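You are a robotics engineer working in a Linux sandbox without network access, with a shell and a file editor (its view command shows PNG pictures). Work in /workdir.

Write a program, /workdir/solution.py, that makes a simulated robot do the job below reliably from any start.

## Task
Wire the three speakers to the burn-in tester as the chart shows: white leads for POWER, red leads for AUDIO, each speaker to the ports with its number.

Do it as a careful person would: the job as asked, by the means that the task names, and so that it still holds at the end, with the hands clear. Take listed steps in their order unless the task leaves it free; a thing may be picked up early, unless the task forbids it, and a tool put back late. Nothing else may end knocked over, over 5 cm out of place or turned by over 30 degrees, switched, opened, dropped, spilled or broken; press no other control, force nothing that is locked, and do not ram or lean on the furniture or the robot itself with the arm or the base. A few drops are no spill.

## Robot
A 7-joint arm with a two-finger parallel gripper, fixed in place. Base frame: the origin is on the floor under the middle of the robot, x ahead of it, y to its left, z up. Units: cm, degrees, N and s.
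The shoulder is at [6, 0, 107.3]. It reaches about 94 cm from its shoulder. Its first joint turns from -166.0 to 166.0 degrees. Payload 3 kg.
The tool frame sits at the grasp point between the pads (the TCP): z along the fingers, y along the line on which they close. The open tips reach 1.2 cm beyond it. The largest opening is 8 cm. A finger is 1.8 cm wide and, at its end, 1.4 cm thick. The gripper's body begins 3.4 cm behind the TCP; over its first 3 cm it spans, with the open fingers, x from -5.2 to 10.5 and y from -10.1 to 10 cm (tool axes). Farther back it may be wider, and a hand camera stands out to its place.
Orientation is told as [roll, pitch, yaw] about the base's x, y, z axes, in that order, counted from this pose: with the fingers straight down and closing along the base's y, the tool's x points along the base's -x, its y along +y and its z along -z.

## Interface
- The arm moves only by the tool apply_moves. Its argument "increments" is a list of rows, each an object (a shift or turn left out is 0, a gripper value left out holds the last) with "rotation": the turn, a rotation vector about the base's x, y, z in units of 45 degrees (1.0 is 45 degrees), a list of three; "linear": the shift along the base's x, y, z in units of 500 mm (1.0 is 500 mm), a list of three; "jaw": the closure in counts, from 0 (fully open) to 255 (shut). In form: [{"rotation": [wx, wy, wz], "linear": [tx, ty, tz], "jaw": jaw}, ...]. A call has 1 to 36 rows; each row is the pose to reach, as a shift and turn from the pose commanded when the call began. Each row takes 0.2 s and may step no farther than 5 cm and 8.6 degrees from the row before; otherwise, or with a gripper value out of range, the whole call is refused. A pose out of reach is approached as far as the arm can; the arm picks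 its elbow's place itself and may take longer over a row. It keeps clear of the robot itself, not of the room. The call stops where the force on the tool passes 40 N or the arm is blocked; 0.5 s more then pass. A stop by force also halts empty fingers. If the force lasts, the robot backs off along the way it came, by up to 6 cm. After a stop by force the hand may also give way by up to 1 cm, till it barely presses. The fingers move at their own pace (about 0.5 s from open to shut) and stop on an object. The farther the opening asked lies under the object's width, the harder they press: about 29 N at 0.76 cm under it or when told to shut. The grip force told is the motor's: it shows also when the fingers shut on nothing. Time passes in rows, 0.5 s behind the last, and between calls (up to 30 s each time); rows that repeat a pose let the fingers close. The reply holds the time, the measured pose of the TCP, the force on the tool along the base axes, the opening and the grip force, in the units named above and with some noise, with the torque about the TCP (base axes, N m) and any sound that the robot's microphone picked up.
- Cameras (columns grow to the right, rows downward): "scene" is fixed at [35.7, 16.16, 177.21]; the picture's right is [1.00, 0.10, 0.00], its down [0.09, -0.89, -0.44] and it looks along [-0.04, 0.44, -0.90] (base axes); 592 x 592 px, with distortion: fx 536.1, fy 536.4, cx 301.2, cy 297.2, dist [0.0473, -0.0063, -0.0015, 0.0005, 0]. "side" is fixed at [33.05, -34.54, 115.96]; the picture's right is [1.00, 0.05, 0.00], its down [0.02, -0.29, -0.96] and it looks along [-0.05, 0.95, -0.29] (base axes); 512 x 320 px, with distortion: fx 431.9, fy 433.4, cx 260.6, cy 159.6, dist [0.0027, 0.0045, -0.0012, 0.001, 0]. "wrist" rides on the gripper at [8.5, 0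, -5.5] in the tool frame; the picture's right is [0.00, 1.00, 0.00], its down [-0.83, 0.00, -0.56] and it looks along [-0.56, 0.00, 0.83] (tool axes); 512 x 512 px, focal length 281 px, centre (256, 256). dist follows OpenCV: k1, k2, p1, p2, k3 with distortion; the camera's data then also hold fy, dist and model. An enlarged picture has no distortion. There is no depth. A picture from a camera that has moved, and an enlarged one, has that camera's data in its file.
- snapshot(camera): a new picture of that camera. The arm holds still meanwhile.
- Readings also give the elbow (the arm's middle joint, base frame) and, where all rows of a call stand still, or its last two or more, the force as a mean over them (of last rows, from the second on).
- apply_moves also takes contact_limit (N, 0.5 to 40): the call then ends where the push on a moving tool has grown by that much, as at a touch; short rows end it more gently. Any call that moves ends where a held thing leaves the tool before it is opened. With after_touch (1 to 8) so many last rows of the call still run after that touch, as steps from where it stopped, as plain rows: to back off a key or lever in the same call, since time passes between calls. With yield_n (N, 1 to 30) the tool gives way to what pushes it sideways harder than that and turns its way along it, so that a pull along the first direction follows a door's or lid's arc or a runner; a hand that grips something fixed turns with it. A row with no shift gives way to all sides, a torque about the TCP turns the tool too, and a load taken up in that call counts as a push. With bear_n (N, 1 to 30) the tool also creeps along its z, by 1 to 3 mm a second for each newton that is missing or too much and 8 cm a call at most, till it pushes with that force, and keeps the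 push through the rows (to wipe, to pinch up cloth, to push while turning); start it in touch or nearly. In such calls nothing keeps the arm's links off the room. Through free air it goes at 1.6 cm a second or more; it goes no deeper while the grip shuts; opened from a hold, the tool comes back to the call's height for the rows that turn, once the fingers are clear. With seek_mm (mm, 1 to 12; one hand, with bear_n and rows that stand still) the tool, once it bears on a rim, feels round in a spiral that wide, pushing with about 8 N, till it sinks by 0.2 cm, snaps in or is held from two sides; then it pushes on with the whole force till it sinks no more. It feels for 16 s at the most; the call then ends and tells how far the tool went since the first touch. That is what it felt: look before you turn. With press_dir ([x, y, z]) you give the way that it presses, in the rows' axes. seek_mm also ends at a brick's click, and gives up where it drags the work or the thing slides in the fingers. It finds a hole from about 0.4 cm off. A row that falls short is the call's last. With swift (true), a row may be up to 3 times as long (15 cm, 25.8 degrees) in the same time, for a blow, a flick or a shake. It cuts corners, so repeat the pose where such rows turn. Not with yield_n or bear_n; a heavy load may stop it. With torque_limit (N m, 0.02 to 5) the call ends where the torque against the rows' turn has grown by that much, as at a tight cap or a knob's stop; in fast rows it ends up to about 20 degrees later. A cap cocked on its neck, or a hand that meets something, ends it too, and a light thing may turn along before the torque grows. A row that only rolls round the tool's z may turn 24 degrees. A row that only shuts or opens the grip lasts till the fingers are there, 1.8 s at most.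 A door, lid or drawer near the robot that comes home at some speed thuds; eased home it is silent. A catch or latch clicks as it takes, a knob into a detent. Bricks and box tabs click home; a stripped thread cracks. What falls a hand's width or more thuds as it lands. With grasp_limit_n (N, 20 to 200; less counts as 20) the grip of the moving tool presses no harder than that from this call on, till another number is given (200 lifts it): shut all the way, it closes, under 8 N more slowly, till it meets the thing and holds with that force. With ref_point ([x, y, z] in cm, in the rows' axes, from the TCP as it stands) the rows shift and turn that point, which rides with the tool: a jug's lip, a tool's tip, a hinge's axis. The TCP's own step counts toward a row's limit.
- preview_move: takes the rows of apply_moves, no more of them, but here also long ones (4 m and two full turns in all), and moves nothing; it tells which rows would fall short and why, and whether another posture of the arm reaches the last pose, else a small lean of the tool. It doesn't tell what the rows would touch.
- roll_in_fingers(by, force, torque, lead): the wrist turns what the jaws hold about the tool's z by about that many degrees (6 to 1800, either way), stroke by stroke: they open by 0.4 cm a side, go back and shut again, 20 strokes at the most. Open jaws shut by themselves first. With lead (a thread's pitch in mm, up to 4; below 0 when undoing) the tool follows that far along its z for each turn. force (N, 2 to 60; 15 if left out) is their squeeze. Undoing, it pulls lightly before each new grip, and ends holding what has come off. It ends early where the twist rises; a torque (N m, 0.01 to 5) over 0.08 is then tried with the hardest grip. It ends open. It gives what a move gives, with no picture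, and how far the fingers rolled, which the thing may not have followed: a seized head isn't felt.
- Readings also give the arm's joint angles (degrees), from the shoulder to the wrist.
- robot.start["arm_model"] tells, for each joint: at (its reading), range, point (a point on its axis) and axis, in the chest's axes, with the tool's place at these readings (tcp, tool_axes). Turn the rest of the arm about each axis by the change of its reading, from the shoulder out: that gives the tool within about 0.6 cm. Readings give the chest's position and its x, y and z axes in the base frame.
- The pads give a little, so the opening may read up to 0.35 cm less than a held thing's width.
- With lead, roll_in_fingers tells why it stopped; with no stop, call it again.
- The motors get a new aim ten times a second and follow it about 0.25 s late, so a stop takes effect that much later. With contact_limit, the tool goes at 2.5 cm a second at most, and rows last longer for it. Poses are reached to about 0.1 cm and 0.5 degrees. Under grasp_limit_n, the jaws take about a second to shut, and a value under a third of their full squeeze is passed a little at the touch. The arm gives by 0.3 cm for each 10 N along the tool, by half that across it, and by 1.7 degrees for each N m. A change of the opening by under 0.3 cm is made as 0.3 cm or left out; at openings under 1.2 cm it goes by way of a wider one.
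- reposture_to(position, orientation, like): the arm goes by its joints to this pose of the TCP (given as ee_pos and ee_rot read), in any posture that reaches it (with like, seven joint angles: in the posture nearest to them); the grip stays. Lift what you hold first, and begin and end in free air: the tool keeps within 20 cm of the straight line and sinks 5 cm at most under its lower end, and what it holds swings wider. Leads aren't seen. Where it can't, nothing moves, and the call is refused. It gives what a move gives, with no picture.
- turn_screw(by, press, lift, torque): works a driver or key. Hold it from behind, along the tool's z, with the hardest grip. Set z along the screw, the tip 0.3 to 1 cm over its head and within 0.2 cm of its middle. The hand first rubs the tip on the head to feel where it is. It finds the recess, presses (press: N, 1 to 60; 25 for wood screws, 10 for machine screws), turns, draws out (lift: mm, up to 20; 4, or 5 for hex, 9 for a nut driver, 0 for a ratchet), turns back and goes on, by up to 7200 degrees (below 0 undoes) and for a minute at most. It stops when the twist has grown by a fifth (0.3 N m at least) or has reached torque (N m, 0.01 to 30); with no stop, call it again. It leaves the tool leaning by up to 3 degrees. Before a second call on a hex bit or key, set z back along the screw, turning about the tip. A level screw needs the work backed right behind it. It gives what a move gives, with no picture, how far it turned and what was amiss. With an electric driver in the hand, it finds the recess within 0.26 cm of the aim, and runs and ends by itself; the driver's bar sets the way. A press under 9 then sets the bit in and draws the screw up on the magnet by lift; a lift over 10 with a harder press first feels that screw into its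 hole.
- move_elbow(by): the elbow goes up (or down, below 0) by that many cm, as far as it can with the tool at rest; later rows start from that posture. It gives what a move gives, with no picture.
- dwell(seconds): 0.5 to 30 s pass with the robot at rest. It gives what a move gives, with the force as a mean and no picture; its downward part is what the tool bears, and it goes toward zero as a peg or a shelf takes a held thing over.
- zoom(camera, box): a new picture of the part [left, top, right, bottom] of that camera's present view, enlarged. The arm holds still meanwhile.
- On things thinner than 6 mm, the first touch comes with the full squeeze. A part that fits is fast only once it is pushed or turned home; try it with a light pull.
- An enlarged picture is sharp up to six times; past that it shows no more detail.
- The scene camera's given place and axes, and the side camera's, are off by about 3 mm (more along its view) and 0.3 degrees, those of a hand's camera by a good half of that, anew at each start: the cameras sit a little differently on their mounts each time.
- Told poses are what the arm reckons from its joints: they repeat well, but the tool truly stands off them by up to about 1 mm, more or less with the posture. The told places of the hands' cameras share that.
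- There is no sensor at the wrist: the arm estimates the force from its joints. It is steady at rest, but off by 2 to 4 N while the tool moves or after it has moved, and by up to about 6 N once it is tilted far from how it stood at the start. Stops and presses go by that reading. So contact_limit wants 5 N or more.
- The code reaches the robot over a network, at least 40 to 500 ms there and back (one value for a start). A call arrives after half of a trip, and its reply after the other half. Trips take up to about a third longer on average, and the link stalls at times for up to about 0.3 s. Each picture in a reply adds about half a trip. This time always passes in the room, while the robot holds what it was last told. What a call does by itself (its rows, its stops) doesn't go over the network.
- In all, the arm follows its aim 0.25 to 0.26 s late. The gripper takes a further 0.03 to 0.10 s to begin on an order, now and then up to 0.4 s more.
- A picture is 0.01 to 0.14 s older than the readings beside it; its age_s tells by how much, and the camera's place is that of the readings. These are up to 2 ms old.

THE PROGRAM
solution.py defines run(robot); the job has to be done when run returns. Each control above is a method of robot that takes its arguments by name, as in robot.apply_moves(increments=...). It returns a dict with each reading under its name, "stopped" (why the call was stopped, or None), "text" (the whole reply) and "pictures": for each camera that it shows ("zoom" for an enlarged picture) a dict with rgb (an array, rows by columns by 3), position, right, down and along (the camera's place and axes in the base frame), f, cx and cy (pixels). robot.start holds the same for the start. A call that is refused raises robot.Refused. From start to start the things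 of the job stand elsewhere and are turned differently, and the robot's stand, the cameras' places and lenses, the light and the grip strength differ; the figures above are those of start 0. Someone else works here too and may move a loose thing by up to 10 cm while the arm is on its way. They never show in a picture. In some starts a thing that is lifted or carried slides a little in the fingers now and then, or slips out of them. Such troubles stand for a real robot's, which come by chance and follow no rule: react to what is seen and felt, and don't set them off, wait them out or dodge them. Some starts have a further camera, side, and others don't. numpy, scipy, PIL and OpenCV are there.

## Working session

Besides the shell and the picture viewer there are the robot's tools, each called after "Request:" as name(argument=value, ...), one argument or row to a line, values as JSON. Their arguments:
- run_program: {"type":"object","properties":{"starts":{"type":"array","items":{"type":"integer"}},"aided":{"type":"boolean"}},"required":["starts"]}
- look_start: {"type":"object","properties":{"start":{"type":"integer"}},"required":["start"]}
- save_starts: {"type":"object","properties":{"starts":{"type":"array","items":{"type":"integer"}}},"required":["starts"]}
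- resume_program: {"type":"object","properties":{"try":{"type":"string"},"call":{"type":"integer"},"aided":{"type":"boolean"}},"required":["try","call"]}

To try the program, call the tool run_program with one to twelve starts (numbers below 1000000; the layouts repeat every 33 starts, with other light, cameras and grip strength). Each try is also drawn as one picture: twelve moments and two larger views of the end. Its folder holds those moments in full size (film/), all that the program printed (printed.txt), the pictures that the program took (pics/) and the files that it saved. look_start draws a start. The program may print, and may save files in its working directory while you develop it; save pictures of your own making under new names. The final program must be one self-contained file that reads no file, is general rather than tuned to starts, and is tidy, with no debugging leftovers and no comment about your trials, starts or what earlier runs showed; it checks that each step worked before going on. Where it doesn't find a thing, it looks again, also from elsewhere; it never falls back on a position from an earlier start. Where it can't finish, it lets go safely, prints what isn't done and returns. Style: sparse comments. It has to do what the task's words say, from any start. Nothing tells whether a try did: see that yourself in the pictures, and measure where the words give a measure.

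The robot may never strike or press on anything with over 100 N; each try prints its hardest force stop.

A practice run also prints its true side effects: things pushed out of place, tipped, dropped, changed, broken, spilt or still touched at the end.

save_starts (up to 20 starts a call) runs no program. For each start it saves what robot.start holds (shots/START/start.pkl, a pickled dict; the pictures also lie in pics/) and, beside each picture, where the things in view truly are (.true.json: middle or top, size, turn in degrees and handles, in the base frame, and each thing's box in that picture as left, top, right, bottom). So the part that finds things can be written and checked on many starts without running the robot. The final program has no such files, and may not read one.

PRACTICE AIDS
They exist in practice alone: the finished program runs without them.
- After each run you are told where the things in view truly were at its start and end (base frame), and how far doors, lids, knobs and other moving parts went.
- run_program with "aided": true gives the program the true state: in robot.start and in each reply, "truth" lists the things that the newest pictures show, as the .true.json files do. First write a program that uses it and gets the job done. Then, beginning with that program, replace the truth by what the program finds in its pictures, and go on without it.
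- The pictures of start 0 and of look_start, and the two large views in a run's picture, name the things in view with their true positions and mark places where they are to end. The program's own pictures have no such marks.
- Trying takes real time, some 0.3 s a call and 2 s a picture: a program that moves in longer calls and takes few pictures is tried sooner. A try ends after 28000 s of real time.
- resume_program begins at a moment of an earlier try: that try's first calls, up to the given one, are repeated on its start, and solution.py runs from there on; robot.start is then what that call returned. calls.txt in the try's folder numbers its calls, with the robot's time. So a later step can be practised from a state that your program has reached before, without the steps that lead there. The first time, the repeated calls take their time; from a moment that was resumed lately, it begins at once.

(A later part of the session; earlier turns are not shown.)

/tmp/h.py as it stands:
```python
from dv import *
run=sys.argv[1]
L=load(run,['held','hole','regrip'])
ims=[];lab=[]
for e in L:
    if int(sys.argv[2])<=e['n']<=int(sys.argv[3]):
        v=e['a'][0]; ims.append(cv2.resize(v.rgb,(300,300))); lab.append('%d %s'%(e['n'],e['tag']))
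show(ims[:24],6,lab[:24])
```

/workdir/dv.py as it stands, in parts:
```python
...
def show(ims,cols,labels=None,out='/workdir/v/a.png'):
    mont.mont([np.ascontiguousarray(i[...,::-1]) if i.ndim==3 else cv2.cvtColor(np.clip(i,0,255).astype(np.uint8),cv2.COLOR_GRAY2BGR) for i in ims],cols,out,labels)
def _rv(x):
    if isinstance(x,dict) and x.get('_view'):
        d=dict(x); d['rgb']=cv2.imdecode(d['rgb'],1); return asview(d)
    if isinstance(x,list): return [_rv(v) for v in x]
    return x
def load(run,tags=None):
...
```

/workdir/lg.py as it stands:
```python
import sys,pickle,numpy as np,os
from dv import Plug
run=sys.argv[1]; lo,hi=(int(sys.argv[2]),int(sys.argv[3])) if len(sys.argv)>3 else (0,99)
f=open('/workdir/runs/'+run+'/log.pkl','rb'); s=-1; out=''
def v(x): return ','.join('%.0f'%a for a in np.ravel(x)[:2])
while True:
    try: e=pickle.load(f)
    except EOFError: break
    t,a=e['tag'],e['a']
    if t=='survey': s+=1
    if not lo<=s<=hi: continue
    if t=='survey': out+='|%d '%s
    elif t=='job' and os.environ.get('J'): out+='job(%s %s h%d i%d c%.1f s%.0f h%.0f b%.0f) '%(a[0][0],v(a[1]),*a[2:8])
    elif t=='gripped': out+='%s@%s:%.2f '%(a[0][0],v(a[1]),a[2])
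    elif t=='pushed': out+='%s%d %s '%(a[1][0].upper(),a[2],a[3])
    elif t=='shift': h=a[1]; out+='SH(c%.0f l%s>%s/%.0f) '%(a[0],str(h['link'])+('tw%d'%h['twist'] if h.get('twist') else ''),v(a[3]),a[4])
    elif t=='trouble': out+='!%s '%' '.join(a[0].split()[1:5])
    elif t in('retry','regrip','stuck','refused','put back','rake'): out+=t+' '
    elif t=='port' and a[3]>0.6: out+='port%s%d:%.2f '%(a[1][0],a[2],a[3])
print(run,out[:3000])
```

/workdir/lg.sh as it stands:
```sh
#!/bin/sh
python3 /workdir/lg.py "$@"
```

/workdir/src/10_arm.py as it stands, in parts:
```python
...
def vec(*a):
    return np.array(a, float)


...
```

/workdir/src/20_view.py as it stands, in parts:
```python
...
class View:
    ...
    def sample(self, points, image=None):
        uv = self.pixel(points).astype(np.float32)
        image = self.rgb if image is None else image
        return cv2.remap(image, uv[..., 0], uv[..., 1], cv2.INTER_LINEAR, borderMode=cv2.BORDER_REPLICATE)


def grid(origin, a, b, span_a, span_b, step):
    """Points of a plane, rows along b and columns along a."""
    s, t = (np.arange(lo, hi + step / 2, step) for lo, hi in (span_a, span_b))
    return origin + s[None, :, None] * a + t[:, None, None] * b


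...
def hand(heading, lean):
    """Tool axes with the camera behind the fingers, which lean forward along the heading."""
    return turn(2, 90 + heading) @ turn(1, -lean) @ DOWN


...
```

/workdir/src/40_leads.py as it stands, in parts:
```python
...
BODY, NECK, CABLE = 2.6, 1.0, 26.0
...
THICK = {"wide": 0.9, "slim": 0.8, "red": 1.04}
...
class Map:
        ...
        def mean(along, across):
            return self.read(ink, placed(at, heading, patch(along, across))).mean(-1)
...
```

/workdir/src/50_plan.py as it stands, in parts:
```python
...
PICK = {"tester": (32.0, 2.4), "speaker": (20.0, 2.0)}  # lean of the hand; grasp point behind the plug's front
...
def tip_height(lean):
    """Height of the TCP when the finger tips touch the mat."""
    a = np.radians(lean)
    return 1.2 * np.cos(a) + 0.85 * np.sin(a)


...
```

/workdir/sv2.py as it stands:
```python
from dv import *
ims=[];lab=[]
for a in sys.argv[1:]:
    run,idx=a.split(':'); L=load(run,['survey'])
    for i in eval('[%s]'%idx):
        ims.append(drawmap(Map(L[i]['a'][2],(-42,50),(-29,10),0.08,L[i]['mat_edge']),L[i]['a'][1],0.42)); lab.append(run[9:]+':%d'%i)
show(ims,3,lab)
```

View /workdir/v/a.png

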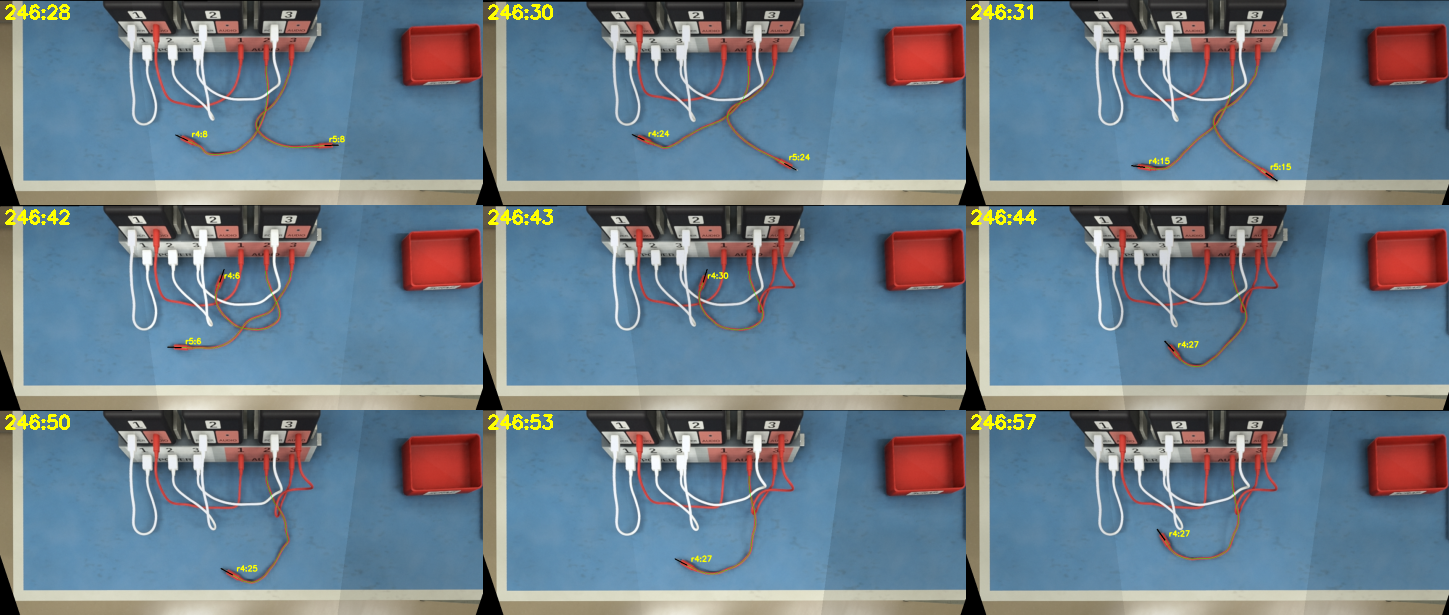

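```bash
cd /workdir && cp /tmp/h.py t27.py && python3 t27.py 050_start246 440 1000
```

```text
(no output)
```

View /workdir/v/a.png

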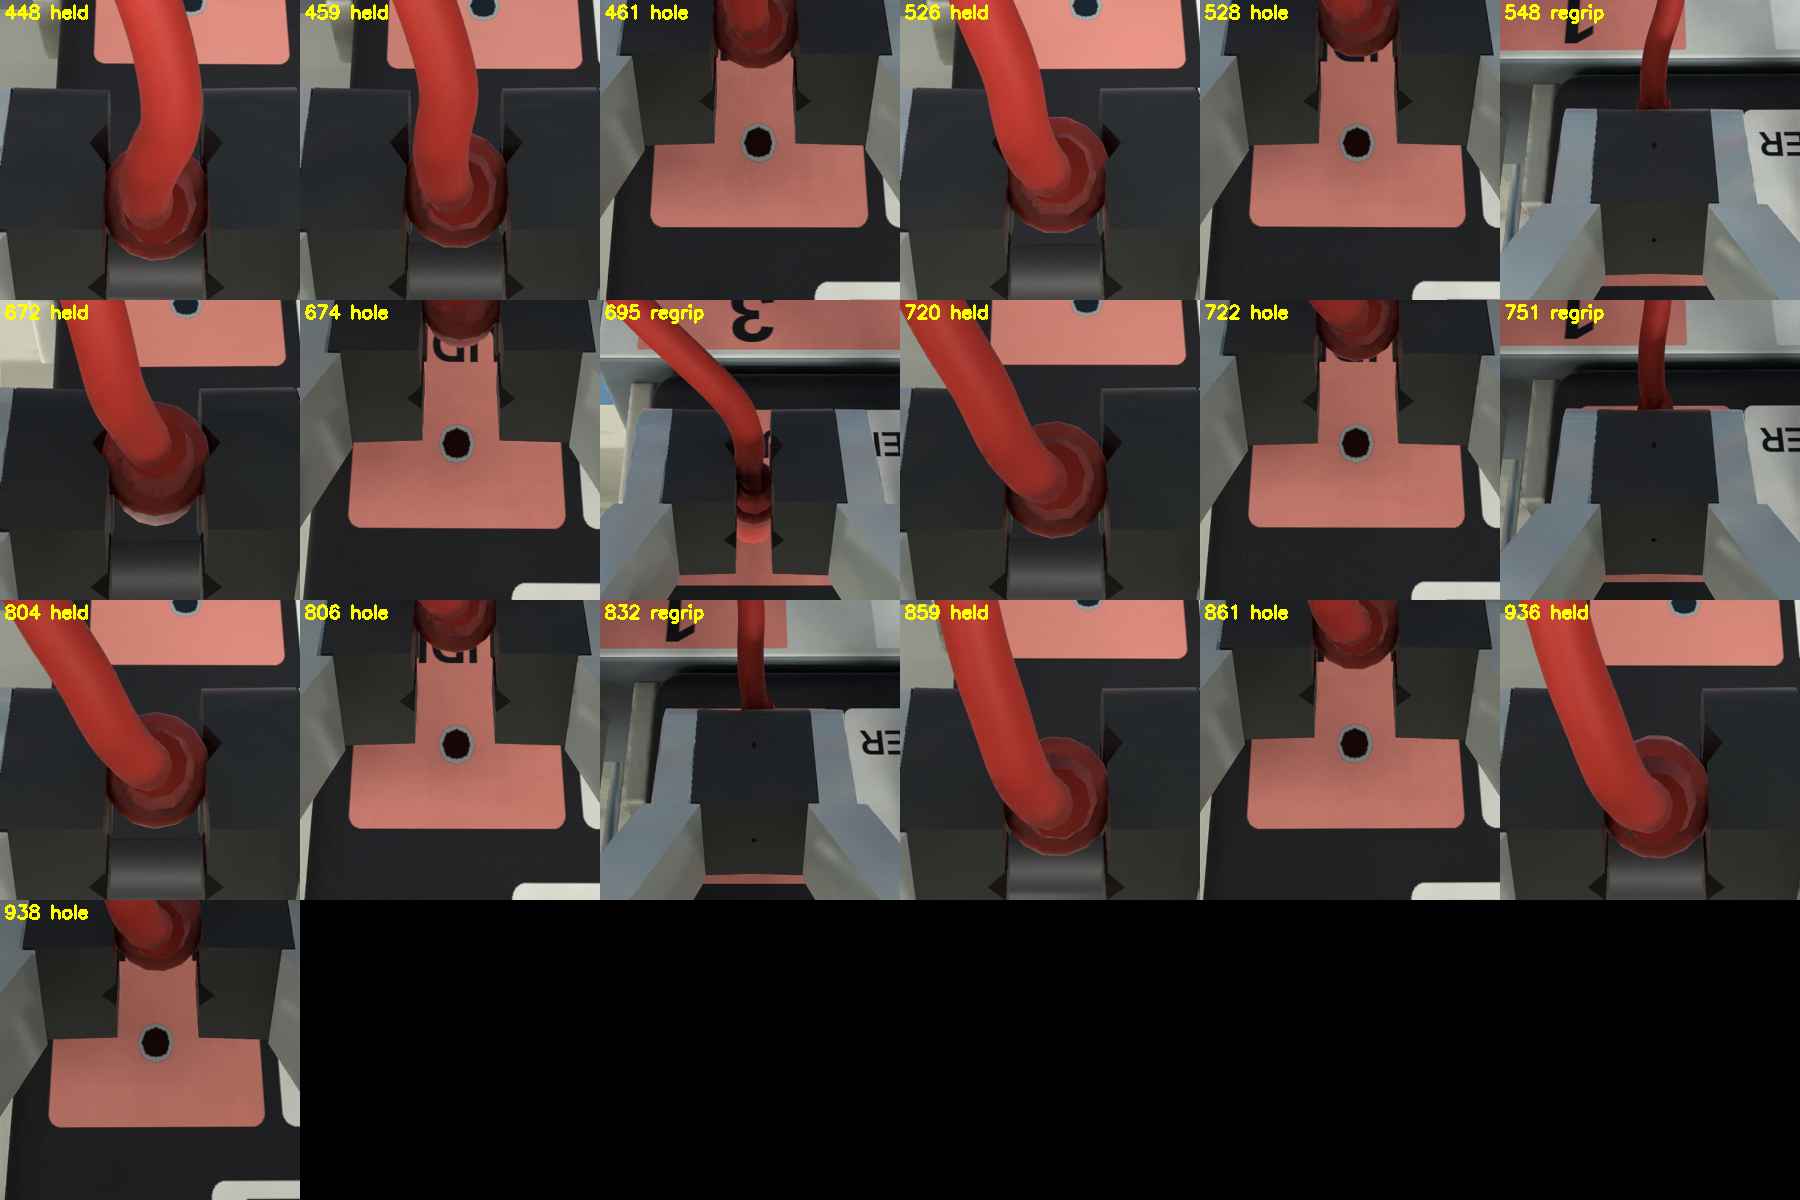

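```bash
cd /workdir && awk '($1>=524 && $1<=550) || ($1>=670 && $1<=703) || ($1>=802 && $1<=834) || ($1>=857 && $1<=880)' runs/050_start246/log.txt | cut -c1-110
```

```text
524 t1355 gripped red [ -7.4  -22.15   1.39] 0.88
525 t1355 carry False True
526 t1366 held red speaker
527 t1366 inhand red 0.02 None
528 t1368 hole [ 0.    0.   -0.02] 0.97
529 t1372 push [-0.02 -0.04 -0.04] [0.64 0.35 0.  ] 0.88 False None
530 t1373 push [-0.    0.09  0.06] [ 0.14  0.   -0.6 ] 0.88 False None
531 t1374 push [0.01 0.23 0.06] [-0.35 -0.35 -0.2 ] 0.88 False None
532 t1375 push [0.01 0.43 0.07] [-0.42 -0.57 -0.5 ] 0.88 False None
533 t1376 push [0.01 0.47 0.11] [ 0.08 -3.75  0.4 ] 0.88 False None
534 t1377 push [-0.01  0.47  0.11] [ 2.2  -8.27  2.4 ] 0.88 False None
535 t1378 push [-0.04  0.68  0.16] [ 1.78 -8.41  3.1 ] 0.88 False None
536 t1379 push [-0.04  0.73  0.14] [  2.35 -11.38   2.6 ] 0.88 False None
537 t1380 push [-0.05  0.78  0.12] [  2.85 -14.85   2.6 ] 0.91 False None
538 t1381 push [-0.05  0.78  0.12] [  1.72 -17.39   1.1 ] 0.91 False None
539 t1382 push [-0.05  0.78  0.12] [  2.15 -21.49   1.5 ] 0.91 False None
540 t1384 push [-0.04  0.78  0.13] [  4.28 -28.14   2.6 ] 0.91 False None
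541 t1385 push [-0.04  0.8   0.13] [  4.21 -31.46   1.1 ] 0.91 False None
542 t1386 push [-0.04  1.21  0.15] [  0.24 -21.57   0.  ] 0.92 False None
543 t1387 push [-0.04  1.21  0.16] [  0.95 -26.37   0.4 ] 0.91 False None
544 t1388 push [-0.04  1.22  0.16] [  1.45 -30.55   0.9 ] 0.91 False None
545 t1389 push [-0.05  1.37  0.16] [  2.8 -31.6   1.2] 0.92 False None
546 t1390 push [-0.05  1.46  0.14] [  1.67 -31.61   1.2 ] 0.91 False None
547 t1392 push [-0.04  2.02  0.14] [ -0.68 -18.39  -0.2 ] 0.91 False None
548 t1397 regrip 0.00
549 t1397 pushed red speaker 4 lost
550 t1398 trouble the plug did not snap in None
670 t1801 gripped red [ -6.92 -17.36   1.4 ] 0.87
671 t1801 carry False True
672 t1814 held red speaker
673 t1814 inhand red 0.00 None
674 t1815 hole [-0.02  0.   -0.02] 0.97
675 t1819 push [ 0.02 -0.06  0.03] [-0.28 -0.85  0.2 ] 0.88 False None
676 t1820 push [0.05 0.11 0.03] [-0.64 -1.06  0.5 ] 0.88 False None
677 t1821 push [0.01 0.28 0.01] [ 0.21 -1.2  -0.2 ] 0.88 False None
678 t1822 push [0.03 0.42 0.02] [ 0.71 -2.4   0.4 ] 0.88 False None
679 t1824 push [0.01 0.45 0.05] [ 0.86 -6.36  3.  ] 0.88 False None
680 t1825 push [-0.    0.45  0.06] [ 2.2 -9.4  3.2] 0.88 False None
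681 t1826 push [-0.02  0.66  0.1 ] [-0.41 -7.92  1.9 ] 0.88 False None
682 t1827 push [-0.02  0.74  0.07] [  1.08 -11.95   1.9 ] 0.88 False None
683 t1828 push [0.01 0.79 0.03] [  1.01 -14.     0.7 ] 0.88 False None
684 t1829 push [0.01 0.79 0.03] [  2.   -18.95   0.6 ] 0.88 False None
685 t1830 push [0.01 0.8  0.03] [  2.15 -23.33   1.1 ] 0.88 False None
686 t1831 push [0.01 0.8  0.03] [  2.08 -27.36   1.4 ] 0.87 False None
687 t1832 push [0.   0.93 0.01] [  1.73 -27.43   1.3 ] 0.88 False None
688 t1834 push [-0.01  1.22  0.01] [  1.16 -24.04  -0.3 ] 0.88 False None
689 t1835 push [-0.    1.23  0.01] [  0.11 -27.65   0.  ] 0.87 False None
690 t1836 push [-0.    1.29  0.01] [  1.74 -30.26   0.8 ] 0.87 False None
691 t1837 push [-0.01  1.44  0.01] [  1.1  -31.18   0.8 ] 0.87 False None
692 t1838 push [-0.    1.61  0.01] [  1.17 -31.11   1.  ] 0.87 False None
693 t1839 push [-0.01  1.75 -0.  ] [  0.96 -30.9    0.6 ] 0.88 False None
694 t1840 push [ 0.01  2.18 -0.03] [  0.03 -21.78  -0.9 ] 0.91 False None
695 t1846 regrip 0.52
696 t1847 push [-0.01  0.98  0.03] [ 0.15 -4.24  0.4 ] 0.52 False None
697 t1848 push [ 0.01  1.11 -0.01] [ 0.08 -5.87 -0.3 ] 0.52 False None
698 t1849 push [-0.01  1.2  -0.05] [ 1.   -9.76 -0.2 ] 0.52 False None
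699 t1850 push [-0.02  1.25 -0.01] [  1.01 -14.14  -2.5 ] 0.52 False None
700 t1851 push [-0.02  1.25  0.  ] [  1.22 -15.2   -2.8 ] 0.52 False None
701 t1852 push [-0.04  1.3   0.05] [  1.3  -18.24  -4.4 ] 0.52 False None
702 t1854 push [-0.04  1.3   0.06] [  1.59 -23.47  -4.2 ] 0.52 False None
703 t1855 push [-0.04  1.47  0.01] [  3.   -22.62  -4.3 ] 0.53 False None
802 t2120 gripped red [  2.87 -21.8    1.41] 0.91
803 t2120 carry False False
804 t2123 held red speaker
805 t2123 inhand red 0.01 None
806 t2124 hole [ 0.    0.   -0.02] 0.97
807 t2128 push [ 0.01 -0.04  0.  ] [ 0.   0.  -0.1] 0.91 False None
808 t2129 push [-0.02  0.11  0.01] [0.21 0.21 0.3 ] 0.91 False None
809 t2130 push [ 0.03  0.29 -0.02] [ 0.07 -0.78  0.  ] 0.91 False None
810 t2131 push [-0.    0.32  0.  ] [ 0.5  -4.74  0.4 ] 0.91 False None
811 t2133 push [-0.    0.32  0.01] [ 1.07 -8.98  0.8 ] 0.91 False None
812 t2134 push [-0.03  0.33  0.01] [  2.78 -15.91   1.6 ] 0.91 False None
813 t2135 retry
814 t2138 push [ 0.01 -0.01 -0.01] [-0.    0.14 -0.2 ] 0.91 False None
815 t2139 push [-0.01  0.12  0.02] [-0.35 -0.78 -1.  ] 0.91 False None
816 t2140 push [0.02 0.25 0.03] [-0.42 -0.85 -0.6 ] 0.91 False None
817 t2142 push [0.01 0.47 0.03] [-0.07 -0.64 -0.5 ] 0.91 False None
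818 t2143 push [-0.04  0.52  0.06] [-1.48 -2.48  0.6 ] 0.91 False None
819 t2144 push [-0.04  0.57  0.06] [-0.21 -4.6   0.7 ] 0.91 False None
820 t2145 push [-0.04  0.59  0.06] [ 0.15 -8.63  0.8 ] 0.91 False None
821 t2146 push [-0.07  0.67  0.03] [  0.44 -12.73   1.3 ] 0.91 False None
822 t2147 push [-0.07  0.69  0.04] [  0.94 -16.76   1.6 ] 0.91 False None
823 t2148 push [-0.08  0.72  0.03] [  2.71 -19.65   2.2 ] 0.91 False None
824 t2149 push [-0.08  0.72  0.03] [  3.21 -23.83   2.9 ] 0.91 False None
825 t2150 push [-0.08  0.72  0.03] [  3.22 -27.5    1.1 ] 0.91 False None
826 t2152 push [-0.05  0.74  0.04] [  1.95 -31.61   1.3 ] 0.91 False None
827 t2153 push [-0.06  1.21  0.04] [  0.03 -21.78  -0.4 ] 0.91 False None
828 t2154 push [-0.06  1.21  0.05] [  1.17 -28.57  -0.2 ] 0.91 False None
829 t2155 push [-0.06  1.27  0.04] [  1.17 -30.97   0.5 ] 0.91 False None
830 t2156 push [-0.04  1.35  0.05] [  1.45 -31.39   0.7 ] 0.91 False None
831 t2157 push [-0.03  1.8   0.04] [ -0.4  -22.49   0.1 ] 0.91 False None
832 t2162 regrip 0.00
833 t2162 pushed red speaker 4 lost
834 t2164 trouble the plug did not snap in None
857 t2248 gripped red [ -2.75 -19.89   1.35] 0.92
858 t2248 carry False False
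859 t2251 held red speaker
860 t2251 inhand red 0.26 None
861 t2253 hole [ 0.02  0.   -0.04] 0.97
862 t2256 push [ 0.02 -0.04 -0.02] [-0.    0.28  0.4 ] 0.92 False None
863 t2258 push [-0.08  0.1  -0.  ] [-0.35  0.07  0.4 ] 0.92 False None
864 t2259 push [-0.07  0.25 -0.01] [0.21 0.07 0.8 ] 0.92 False None
865 t2260 push [-0.03  0.37 -0.02] [0.35 0.5  0.6 ] 0.92 False None
866 t2261 push [-0.02  0.46 -0.  ] [ 0.5  -3.46  1.4 ] 0.92 False None
867 t2262 push [-0.04  0.47 -0.01] [ 2.2  -6.01  1.8 ] 0.92 False None
868 t2263 push [-0.06  0.47 -0.01] [  2.98 -10.04   2.5 ] 0.92 False None
869 t2264 push [-0.05  0.47  0.01] [  1.93 -14.63   0.8 ] 0.92 False None
870 t2266 push [-0.06  0.49  0.04] [  3.63 -20.57   2.6 ] 0.92 False None
871 t2267 retry
872 t2270 push [-0.03 -0.06 -0.08] [-0.35 -0.35  0.1 ] 0.92 False None
873 t2271 push [-0.03  0.1   0.02] [-0.07 -0.78 -0.8 ] 0.92 False None
874 t2272 push [-0.01  0.26  0.03] [ 0.14 -1.13 -1.  ] 0.92 False None
875 t2273 push [-0.02  0.43  0.05] [ 0.5  -0.78  0.1 ] 0.92 False None
876 t2275 push [-0.01  0.49  0.04] [ 0.64 -3.75  0.4 ] 0.92 False None
877 t2276 push [-0.01  0.49  0.05] [ 1.5 -9.4  1.1] 0.92 False None
878 t2277 push [-0.01  0.49  0.05] [  3.13 -12.3    1.6 ] 0.92 False None
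879 t2278 push [-0.01  0.49  0.06] [  2.36 -17.46   1.9 ] 0.92 False None
880 t2279 retry
```

```bash
cd /workdir && cat > t28.py <<'E'
from dv import *
import re
out=[]
for d in sorted(glob.glob('runs/0[3-5]*_start*')):
    if not os.path.exists(d+'/log.pkl'): continue
    try: L=load(d,['held','pushed','retry','regrip','trouble','push'])
    except Exception as ex: print(d,ex); continue
    cur=None
    for e in L:
        if e['tag']=='held':
            cur=None
            if e['a'][1]=='red':
                cur=dict(run=d[5:],n=e['n'],view=dict(vars(e['a'][0]),rgb=cv2.imencode('.png',e['a'][0].rgb)[1],_view=1),side=e['a'][2],p=e['p'],r=e['r'],width=e['width'],ev=[],truth=e['truth'],push=[]); out.append(cur)
        elif cur is not None:
            if e['tag']=='push': cur['push'].append((len(cur['ev']),e['a'][0],e['a'][1]))
            else: cur['ev'].append(e['a'][3] if e['tag']=='pushed' else e['tag'])
            if e['tag'] in('pushed','trouble'): cur=None
pickle.dump(out,open('red.pkl','wb')); print(len(out), sum(o['truth'] is not None for o in out))
import collections; print(collections.Counter((o['side'],' '.join(o['ev'])) for o in out))
E
time python3 t28.py
```

```text
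368 0
Counter({('speaker', 'home'): 175, ('tester', 'home'): 169, ('tester', 'regrip home'): 7, ('tester', 'trouble'): 4, ('speaker', 'retry retry retry retry retry retry retry blocked'): 4, ('speaker', 'retry regrip lost'): 4, ('speaker', 'trouble'): 3, ('speaker', 'regrip lost'): 1, ('speaker', 'regrip home'): 1})
real	0m9.495s
user	0m7.253s
sys	0m2.183s
```

```bash
cd /workdir && cat > t29.py <<'E'
from dv import *
from dv import _rv
R=pickle.load(open('red.pkl','rb'))
def meas(o):
    view=_rv(o['view']);p,r,side,kind=o['p'],o['r'],o['side'],'red'
    lean, back = PICK[side]
    axes, floor = r @ hand(0, lean).T, tip_height(lean)
    def outline(x, y, z, outward):
        start = p + axes @ vec(x, y, z - floor)
        strip = view.sample(grid(start, axes[:, 0], outward * axes[:, 2], (-0.05, 0.05), (-0.55, 0.6), 0.01)).mean(1)
        tone = strip[:, 0] - strip[:, 1] if kind == "red" else strip.mean(1)
        dark = np.argmax(tone < tone.min() + max(14, 0.3 * (np.median(tone[:15]) - tone.min())))
        if dark >= 3 and ndimage.gaussian_filter1d(tone, 1.5, order=1)[max(0, dark - 4):dark + 2].min() < -2:
            return outward * (dark * 0.01 - 0.55)
    f=outline(0, back, THICK[kind], 1)
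    c=[outline(s*0.3, back-BODY, 0.1, -1) for s in (1,-1)]
    return f,c,view
rows=[]
for o in R:
    f,c,view=meas(o); o['f'],o['c']=f,c
for side in('tester','speaker'):
    S=[o for o in R if o['side']==side]
    cs=[max([c for c in o['c'] if c is not None],default=np.nan) for o in S]
    fs=[np.nan if o['f'] is None else o['f'] for o in S]
    print(side,'front',np.nanpercentile(fs,[0,5,25,50,75,95,100]),'rear',np.nanpercentile(cs,[0,5,25,50,75,95,100]),'none',np.isnan(cs).mean())
    for o,c in zip(S,cs):
        if o['ev']!=['home'] or c>0.15 or c<-0.15: print('  ',o['run'],o['n'],o['f'] and round(o['f'],2),[None if x is None else round(x,2) for x in o['c']],'%.2f'%o['width'],len(o['ev']),o['ev'][-2:])
S=[o for o in R if o['side']=='speaker'][::9][:12]+[o for o in R if o['side']=='tester'][::15][:12]
show([cv2.resize(meas(o)[2].rgb,(240,240)) for o in S],6,['%s %s'%(o['f'] and round(o['f'],2),[None if x is None else round(x,2) for x in o['c']]) for o in S])
E
python3 t29.py
```

```text
tester front [-0.32 -0.05  0.02  0.05  0.07  0.17  0.54] rear [-0.35 -0.05  0.02  0.05  0.1   0.2   0.44] none 0.011111111111111112
   030_start118 141 0.02 [np.float64(0.13), np.float64(0.22)] 0.86 1 ['home']
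   030_start120 62 0.01 [None, np.float64(0.15)] 0.86 1 ['home']
   030_start124 124 -0.01 [None, np.float64(0.03)] 0.86 1 ['trouble']
   030_start127 147 0.15 [np.float64(-0.35), None] 0.85 1 ['home']
   030_start127 213 0.05 [np.float64(0.33), None] 0.85 1 ['home']
   033_start132 98 0.06 [np.float64(0.15), None] 0.88 1 ['home']
   033_start136 154 0.05 [np.float64(0.17), None] 0.89 1 ['home']
   033_start137 156 0.08 [np.float64(0.17), np.float64(-0.16)] 0.87 1 ['home']
   033_start149 39 0.02 [np.float64(0.08), None] 0.91 2 ['regrip', 'home']
   034_start174 244 0.05 [np.float64(0.16), None] 0.88 1 ['home']
   034_start176 162 0.14 [np.float64(-0.04), np.float64(0.12)] 0.86 2 ['regrip', 'home']
   034_start185 151 0.54 [np.float64(-0.27), np.float64(0.03)] 0.84 1 ['trouble']
   034_start192 123 0.09 [np.float64(0.09), np.float64(0.15)] 0.86 1 ['home']
   034_start196 92 0.04 [np.float64(0.26), np.float64(0.05)] 0.88 1 ['home']
   044_start204 50 0.1 [np.float64(0.01), None] 0.83 2 ['regrip', 'home']
   044_start206 60 0.03 [np.float64(0.15), None] 0.87 1 ['home']
   044_start206 184 0.01 [np.float64(0.18), None] 0.91 1 ['home']
   044_start214 28 0.05 [np.float64(0.12), np.float64(0.18)] 0.88 1 ['home']
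   044_start217 190 -0.02 [np.float64(-0.05), None] 0.87 2 ['regrip', 'home']
   044_start226 210 -0.05 [np.float64(0.19), np.float64(-0.09)] 0.90 1 ['home']
   050_start231 33 0.07 [np.float64(0.2), None] 0.85 1 ['home']
   050_start232 165 -0.01 [np.float64(0.2), None] 0.90 1 ['home']
   050_start234 94 0.15 [np.float64(-0.04), np.float64(0.07)] 0.85 2 ['regrip', 'home']
   050_start235 110 0.05 [np.float64(0.15), None] 0.85 1 ['home']
   050_start236 69 0.03 [np.float64(-0.0), None] 0.88 2 ['regrip', 'home']
   050_start238 84 0.01 [np.float64(-0.07), None] 0.85 2 ['regrip', 'home']
   050_start240 31 0.02 [np.float64(0.19), np.float64(-0.24)] 0.87 1 ['home']
   050_start242 41 0.04 [np.float64(0.28), None] 0.88 1 ['home']
   050_start242 109 0.35 [np.float64(0.44), None] 0.90 1 ['trouble']
   050_start242 122 0.47 [np.float64(0.43), None] 0.90 1 ['trouble']
   050_start245 16 0.09 [np.float64(0.06), np.float64(0.21)] 0.86 1 ['home']
   050_start248 41 0.04 [np.float64(0.21), None] 0.86 1 ['home']
speaker front [-0.13 -0.06 -0.02  0.02  0.05  0.13  0.53] rear [-0.56 -0.48  0.04  0.11  0.17  0.27  0.51] none 0.32978723404255317
   030_start105 176 0.08 [np.float64(0.09), np.float64(0.17)] 0.85 1 ['home']
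   030_start105 218 0.08 [np.float64(0.11), np.float64(0.18)] 0.89 1 ['home']
   030_start105 271 0.13 [np.float64(0.19), np.float64(0.21)] 0.89 1 ['home']
   030_start107 188 -0.02 [None, np.float64(-0.41)] 0.87 1 ['home']
   030_start109 205 0.07 [np.float64(0.17), None] 0.88 1 ['home']
   030_start112 228 0.11 [None, np.float64(0.25)] 0.86 1 ['home']
   030_start112 272 0.07 [None, np.float64(0.17)] 0.89 1 ['home']
   030_start115 279 0.01 [np.float64(-0.05), np.float64(0.16)] 0.85 1 ['home']
   030_start118 244 0.1 [None, np.float64(0.22)] 0.88 1 ['home']
   030_start118 264 0.1 [None, np.float64(0.21)] 0.88 1 ['home']
   030_start118 285 0.11 [None, np.float64(0.22)] 0.88 1 ['home']
   030_start120 269 0.01 [None, np.float64(0.17)] 0.86 1 ['home']
   030_start120 290 0.02 [None, np.float64(0.17)] 0.86 1 ['home']
   030_start124 248 0.08 [np.float64(-0.0), np.float64(0.15)] 0.86 1 ['home']
   030_start127 265 0.1 [np.float64(0.27), None] 0.86 1 ['home']
   030_start127 313 0.13 [np.float64(0.23), None] 0.85 1 ['home']
   033_start132 254 0.07 [np.float64(0.23), np.float64(-0.33)] 0.88 1 ['home']
   033_start132 278 0.07 [np.float64(0.22), np.float64(-0.34)] 0.88 1 ['home']
   033_start137 229 0.09 [np.float64(0.17), None] 0.87 1 ['home']
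   033_start137 252 0.1 [np.float64(0.2), None] 0.87 1 ['home']
   033_start150 266 -0.04 [None, np.float64(-0.44)] 0.88 1 ['home']
   033_start154 190 0.08 [None, np.float64(-0.37)] 0.86 1 ['home']
   033_start154 218 0.02 [None, np.float64(-0.32)] 0.86 1 ['home']
   033_start154 245 -0.01 [None, np.float64(-0.37)] 0.90 1 ['home']
   033_start156 308 -0.03 [None, np.float64(-0.37)] 0.86 1 ['home']
   034_start135 256 0.04 [None, np.float64(-0.42)] 0.90 1 ['home']
   034_start167 440 0.03 [np.float64(0.18), None] 0.88 1 ['home']
   034_start172 265 -0.03 [None, np.float64(-0.4)] 0.87 1 ['home']
   034_start174 349 0.02 [None, np.float64(-0.42)] 0.85 1 ['home']
   034_start174 370 0.01 [None, np.float64(-0.38)] 0.88 1 ['home']
   034_start176 461 -0.04 [None, np.float64(-0.48)] 0.87 1 ['home']
   034_start179 228 0.03 [np.float64(0.15), None] 0.86 1 ['home']
   034_start180 281 -0.03 [None, np.float64(-0.46)] 0.86 1 ['home']
   034_start185 315 0.12 [None, np.float64(-0.49)] 0.84 1 ['home']
   034_start192 218 0.01 [None, np.float64(0.16)] 0.90 1 ['home']
   034_start197 294 0.08 [np.float64(0.17), None] 0.88 1 ['home']
   044_start206 318 0.02 [np.float64(0.22), None] 0.87 1 ['home']
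   044_start208 220 0.12 [np.float64(0.17), None] 0.87 1 ['home']
   044_start208 300 0.09 [np.float64(0.17), None] 0.87 1 ['home']
   044_start211 271 -0.09 [None, np.float64(-0.35)] 0.88 1 ['home']
   044_start211 323 -0.1 [None, np.float64(-0.48)] 0.86 1 ['home']
   044_start217 361 0.09 [None, np.float64(-0.56)] 0.87 1 ['home']
   044_start219 298 -0.07 [None, np.float64(-0.51)] 0.89 1 ['home']
   044_start226 286 -0.02 [None, np.float64(-0.31)] 0.90 1 ['home']
   044_start227 202 -0.02 [None, np.float64(-0.44)] 0.89 1 ['home']
   044_start227 253 0.0 [None, np.float64(-0.4)] 0.89 1 ['home']
   044_start227 280 -0.06 [None, np.float64(-0.41)] 0.89 1 ['home']
   050_start232 311 0.01 [np.float64(0.16), None] 0.86 1 ['home']
   050_start232 351 0.04 [np.float64(0.15), None] 0.86 1 ['home']
   050_start234 293 -0.06 [np.float64(0.13), np.float64(0.28)] 0.88 1 ['home']
   050_start234 424 -0.07 [None, np.float64(-0.53)] 0.88 1 ['home']
   050_start242 310 0.06 [np.float64(0.18), None] 0.88 1 ['home']
   050_start245 260 0.05 [None, np.float64(0.15)] 0.90 1 ['home']
   050_start246 437 0.42 [None, None] 0.94 1 ['trouble']
   050_start246 448 0.36 [None, np.float64(-0.48)] 0.94 1 ['trouble']
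   050_start246 459 0.23 [None, None] 0.92 8 ['retry', 'blocked']
   050_start246 526 0.02 [None, None] 0.88 2 ['regrip', 'lost']
   050_start246 672 0.0 [None, np.float64(0.51)] 0.88 2 ['regrip', 'home']
   050_start246 720 0.13 [np.float64(0.43), None] 0.91 3 ['regrip', 'lost']
   050_start246 804 0.01 [np.float64(0.3), None] 0.91 3 ['regrip', 'lost']
   050_start246 859 0.26 [np.float64(0.24), None] 0.92 8 ['retry', 'blocked']
   050_start246 936 0.32 [np.float64(0.45), None] 0.92 8 ['retry', 'blocked']
   050_start246 1015 0.31 [None, None] 0.90 8 ['retry', 'blocked']
   050_start246 1084 0.06 [np.float64(0.36), None] 0.91 3 ['regrip', 'lost']
   050_start246 1161 0.53 [None, np.float64(-0.49)] 0.88 1 ['trouble']
   050_start246 1169 0.05 [None, np.float64(0.26)] 0.88 3 ['regrip', 'lost']
   050_start248 285 0.07 [np.float64(0.18), None] 0.86 1 ['home']
```

View /workdir/v/a.png

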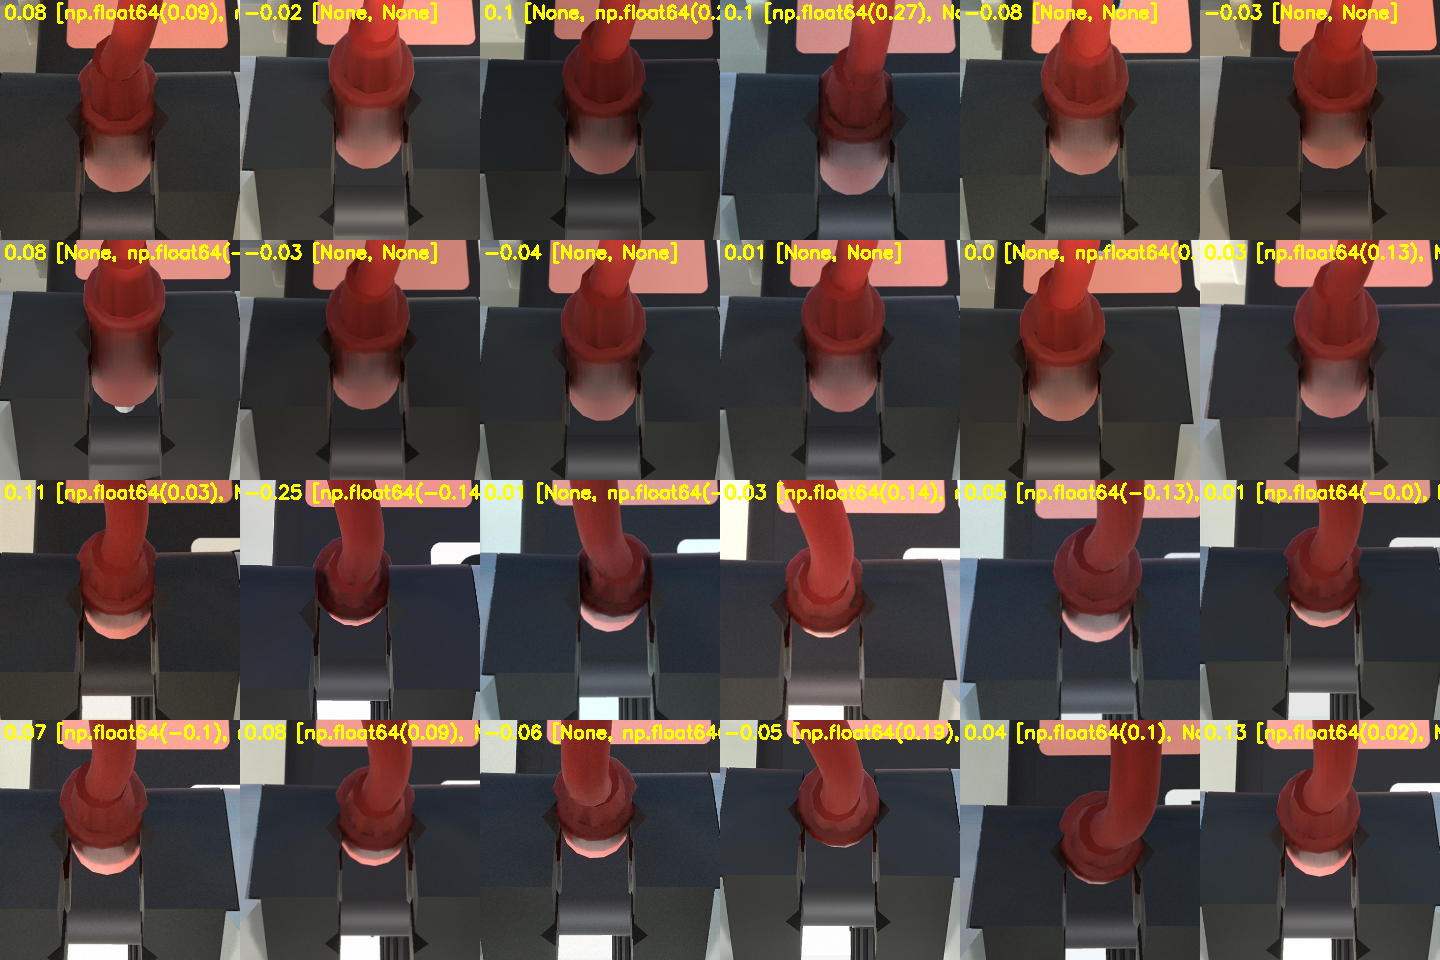

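```bash
cd /workdir && awk '/ survey /{n++} n>=20 && n<=24' runs/050_start246/log.txt | grep -vE " job | crossing " | cut -c1-330; echo; ./lg.sh 050_start240 | cut -c1-1500; grep -E -B3 "FORCE|came down" runs/050_start240/log.txt | grep -vE " job | crossing " | cut -c1-330; python3 sv2.py 050_start246:19,20,21,22,23,24
```

```text
370 t881 survey r5@[33. -8.]:8 r4@[30. -8.]:8
375 t881 shift 18.52 {'cost': np.float64(7.107193877551021), 'link': 0, 'at': array([33.05, -8.41]), 'course': np.float64(312.33615864171657), 'flip': 0, 'lean': 15, 'gap': np.float64(4.079353784678998), 'twist': 0.0} [ 26.02 -17.18   1.38] [ 26.02 -17.18] -54.00
376 t895 trouble the fingers came down on something stopped in row 4: the force on the tool changed by as much as was asked; the commanded pose now lies on the row's line, as far along as the tool got
377 t901 survey r5@[33. -8.]:20 r4@[30. -8.]:20
382 t901 shift 18.52 {'cost': np.float64(10.10719387755102), 'link': 0, 'at': array([33.11, -8.39]), 'course': np.float64(311.6309829641431), 'flip': 0, 'lean': 15, 'gap': np.float64(4.079353784678998), 'twist': 0.0} [ 26.02 -17.18   1.38] [ 26.02 -17.18] -54.00
383 t914 trouble the fingers came down on something stopped in row 4: the force on the tool changed by as much as was asked; the commanded pose now lies on the row's line, as far along as the tool got
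384 t921 survey r5@[33. -8.]:20 r4@[30. -8.]:20
389 t921 shift 21.93 {'cost': np.float64(13.10719387755102), 'link': 0, 'at': array([33.07, -8.36]), 'course': np.float64(310.9074933252282), 'flip': 0, 'lean': 15, 'gap': np.float64(4.079353784678998), 'twist': 0.0} [ 26.02 -17.18   1.38] [ 26.02 -17.18] -54.00
390 t935 trouble the fingers came down on something stopped in row 4: the force on the tool changed by as much as was asked; the commanded pose now lies on the row's line, as far along as the tool got
391 t942 survey r5@[33. -8.]:20 r4@[30. -8.]:20
396 t942 shift 19.41 {'cost': np.float64(9.642908163265307), 'link': 0, 'at': array([30.3 , -7.52]), 'course': np.float64(374.7751667113308), 'flip': 0, 'lean': 30, 'gap': np.float64(5.04), 'twist': 0.0} [ 23.43 -16.67   1.46] [ 23.43 -16.67] -68.00
397 t952 FORCE [30.34 -7.45  4.32] 4.98 [-0.35 -0.21  5.8 ] stopped in row 4: the force on the tool passed its limit at 57 N (the 
398 t952 trouble the arm did not get where it was sent stopped in row 4: the force on the tool passed its limit at 57 N (the readings are from after the stop); the commanded pose is now the measured one
399 t960 survey r5@[33. -8.]:21 r4@[30. -8.]:21
404 t960 shift 22.01 {'cost': np.float64(11.892908163265307), 'link': 0, 'at': array([30.26, -7.55]), 'course': np.float64(373.88860499244333), 'flip': 0, 'lean': 15, 'gap': np.float64(5.04), 'twist': 0.0} [ 23.43 -16.67   1.38] [ 23.43 -16.67] -68.00
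405 t976 gripped cable [30.24 -7.55  1.35] 0.91

050_start240 |0 SH(c3 l0>30,-9/-75) c@27,-4:0.87 |1 r@29,-10:0.87 T5 home |2 SH(c5 l0>2,-19/105) !fingers came down on |3 r@7,-13:0.87 T4 home |4 SH(c4 l0>2,-17/105) !fingers came down on |5 SH(c7 l0>2,-17/105) !arm did not get |6 w@-33,-17:1.51 T0 home |7 SH(c10 l8>-8,-17/105) c@-18,-4:0.26 |8 w@-6,-17:1.51 T1 home |9 w@-25,-21:1.51 retry T2 home |10 SH(c10 l0>0,-17/105) c@15,-19:0.87 |11 r@1,-16:0.90 T3 home |12 s@-18,-23:1.16 S2 home |13 r@30,-12:0.87 S4 home |14 s@-31,-14:1.16 S0 home |15 s@-27,-17:1.33 !plug does not lie |16 SH(c10 l6>3,-19/-40) c@-21,-18:0.23 |17 SH(c8 l0>3,-19/-40) c@3,-22:1.16 |18 s@3,-21:1.16 S1 home |19 r@33,-15:0.87 S5 home |20 r@20,-21:0.87 S3 home 
63 t89 shift 4.90 {'cost': np.float64(1.06), 'link': 0, 'at': array([-25.97,  -2.61]), 'course': np.float64(77.19680377607065), 'flip': 0, 'lean': 30, 'gap': np.float64(3.8000000000000003), 'twist': 0.0} [  2.5  -19.     1.46] [  2.5 -19. ] 105.00
64 t102 trouble the fingers came down on something stopped in row 6: the force on the tool changed by as much as was asked; the commanded pose now lies on the row's line, as far along as the tool got
65 t104 FORCE [-26.11  -2.83   3.89] 4.47 [-1.2   0.07  0.  ] stopped in row 3: the force on the tool passed its limit at 40 N (the 
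--
109 t184 shift 4.27 {'cost': np.float64(1.06), 'link': 0, 'at': array([-25.9,  -2.6]), 'course': np.float64(77.02081158720144), 'flip': 0, 'lean': 30, 'gap': np.float64(3.8000000000000003), 'twist': 0.0} [  2.5  -17.     1.46] [  2.5 -17. ] 105.00
110 t197 trouble the fingers came down on something stopped in row 5: the force on the tool changed by as much as was asked; the commanded pose now lies on the row's line, as far along as the tool got
--
119 t203 shift 7.28 {'cost': np.float64(4.0600000000000005), 'link': 0, 'at': array([-26.02,  -2.61]), 'course': np.float64(79.09006286069214), 'flip': 0, 'lean': 30, 'gap': np.float64(3.8000000000000003), 'twist': 0.0} [  2.5  -17.     1.46] [  2.5 -17. ] 105.00
120 t212 FORCE [-26.12  -2.72   4.08] 3.77 [0.42 0.71 0.6 ] stopped in row 4: the force on the tool passed its limit at 40 N (the 
```

View /workdir/v/a.png

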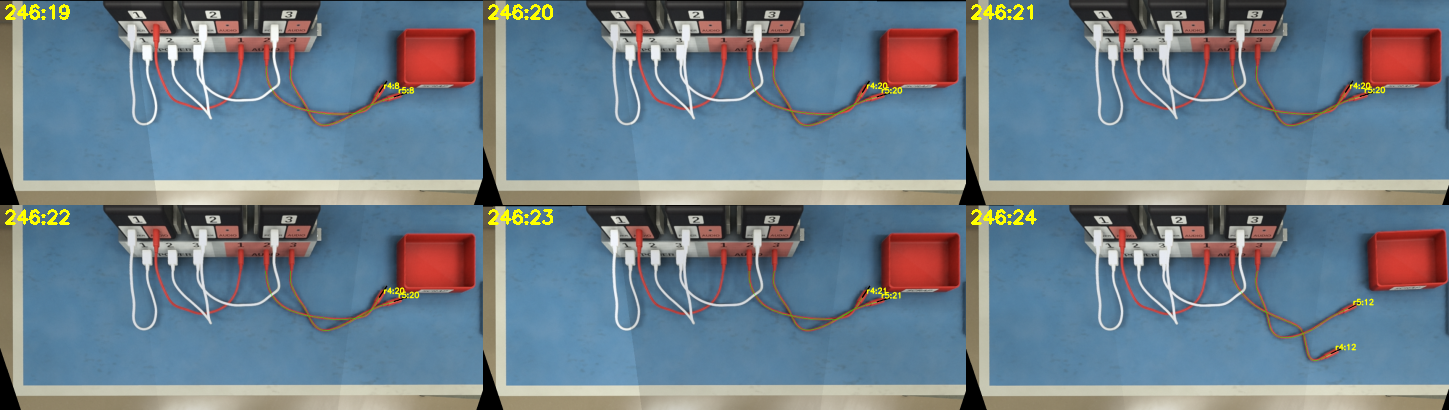

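```bash
cd /workdir && python3 - <<'E'
import json,glob,collections
S=collections.defaultdict(list)
for f in glob.glob('shots/*/**/*scene*.true.json',recursive=True):
    d=json.load(open(f)); d=d if isinstance(d,list) else d.get('things',d)
    for x in d:
        if 'plug' not in x['name']: S[x['name']].append(x.get('size'))
for k,v in S.items(): print(k,len(v),v[:3])
E
ls runs/050_start240 runs/050_start240/film; ls shots/9 shots/9/* | head -20
```

```text
white power lead 120 [None, None, None]
red audio lead 120 [None, None, None]
runs/050_start240:
calls.txt
film
film.png
log.pkl
log.txt
pics
printed.txt
solution.py

runs/050_start240/film:
00_0s.png
01_27s.png
02_69s.png
03_91s.png
04_117s.png
05_197s.png
06_251s.png
07_351s.png
08_436s.png
09_540s.png
10_744s.png
11_790s.png
shots/9/start.pkl

shots/9:
pics
start.pkl

shots/9/pics:
000_scene.json
000_scene.png
000_scene.true.json
000_side.json
000_side.png
000_side.true.json
000_wrist.json
000_wrist.png
000_wrist.true.json
```

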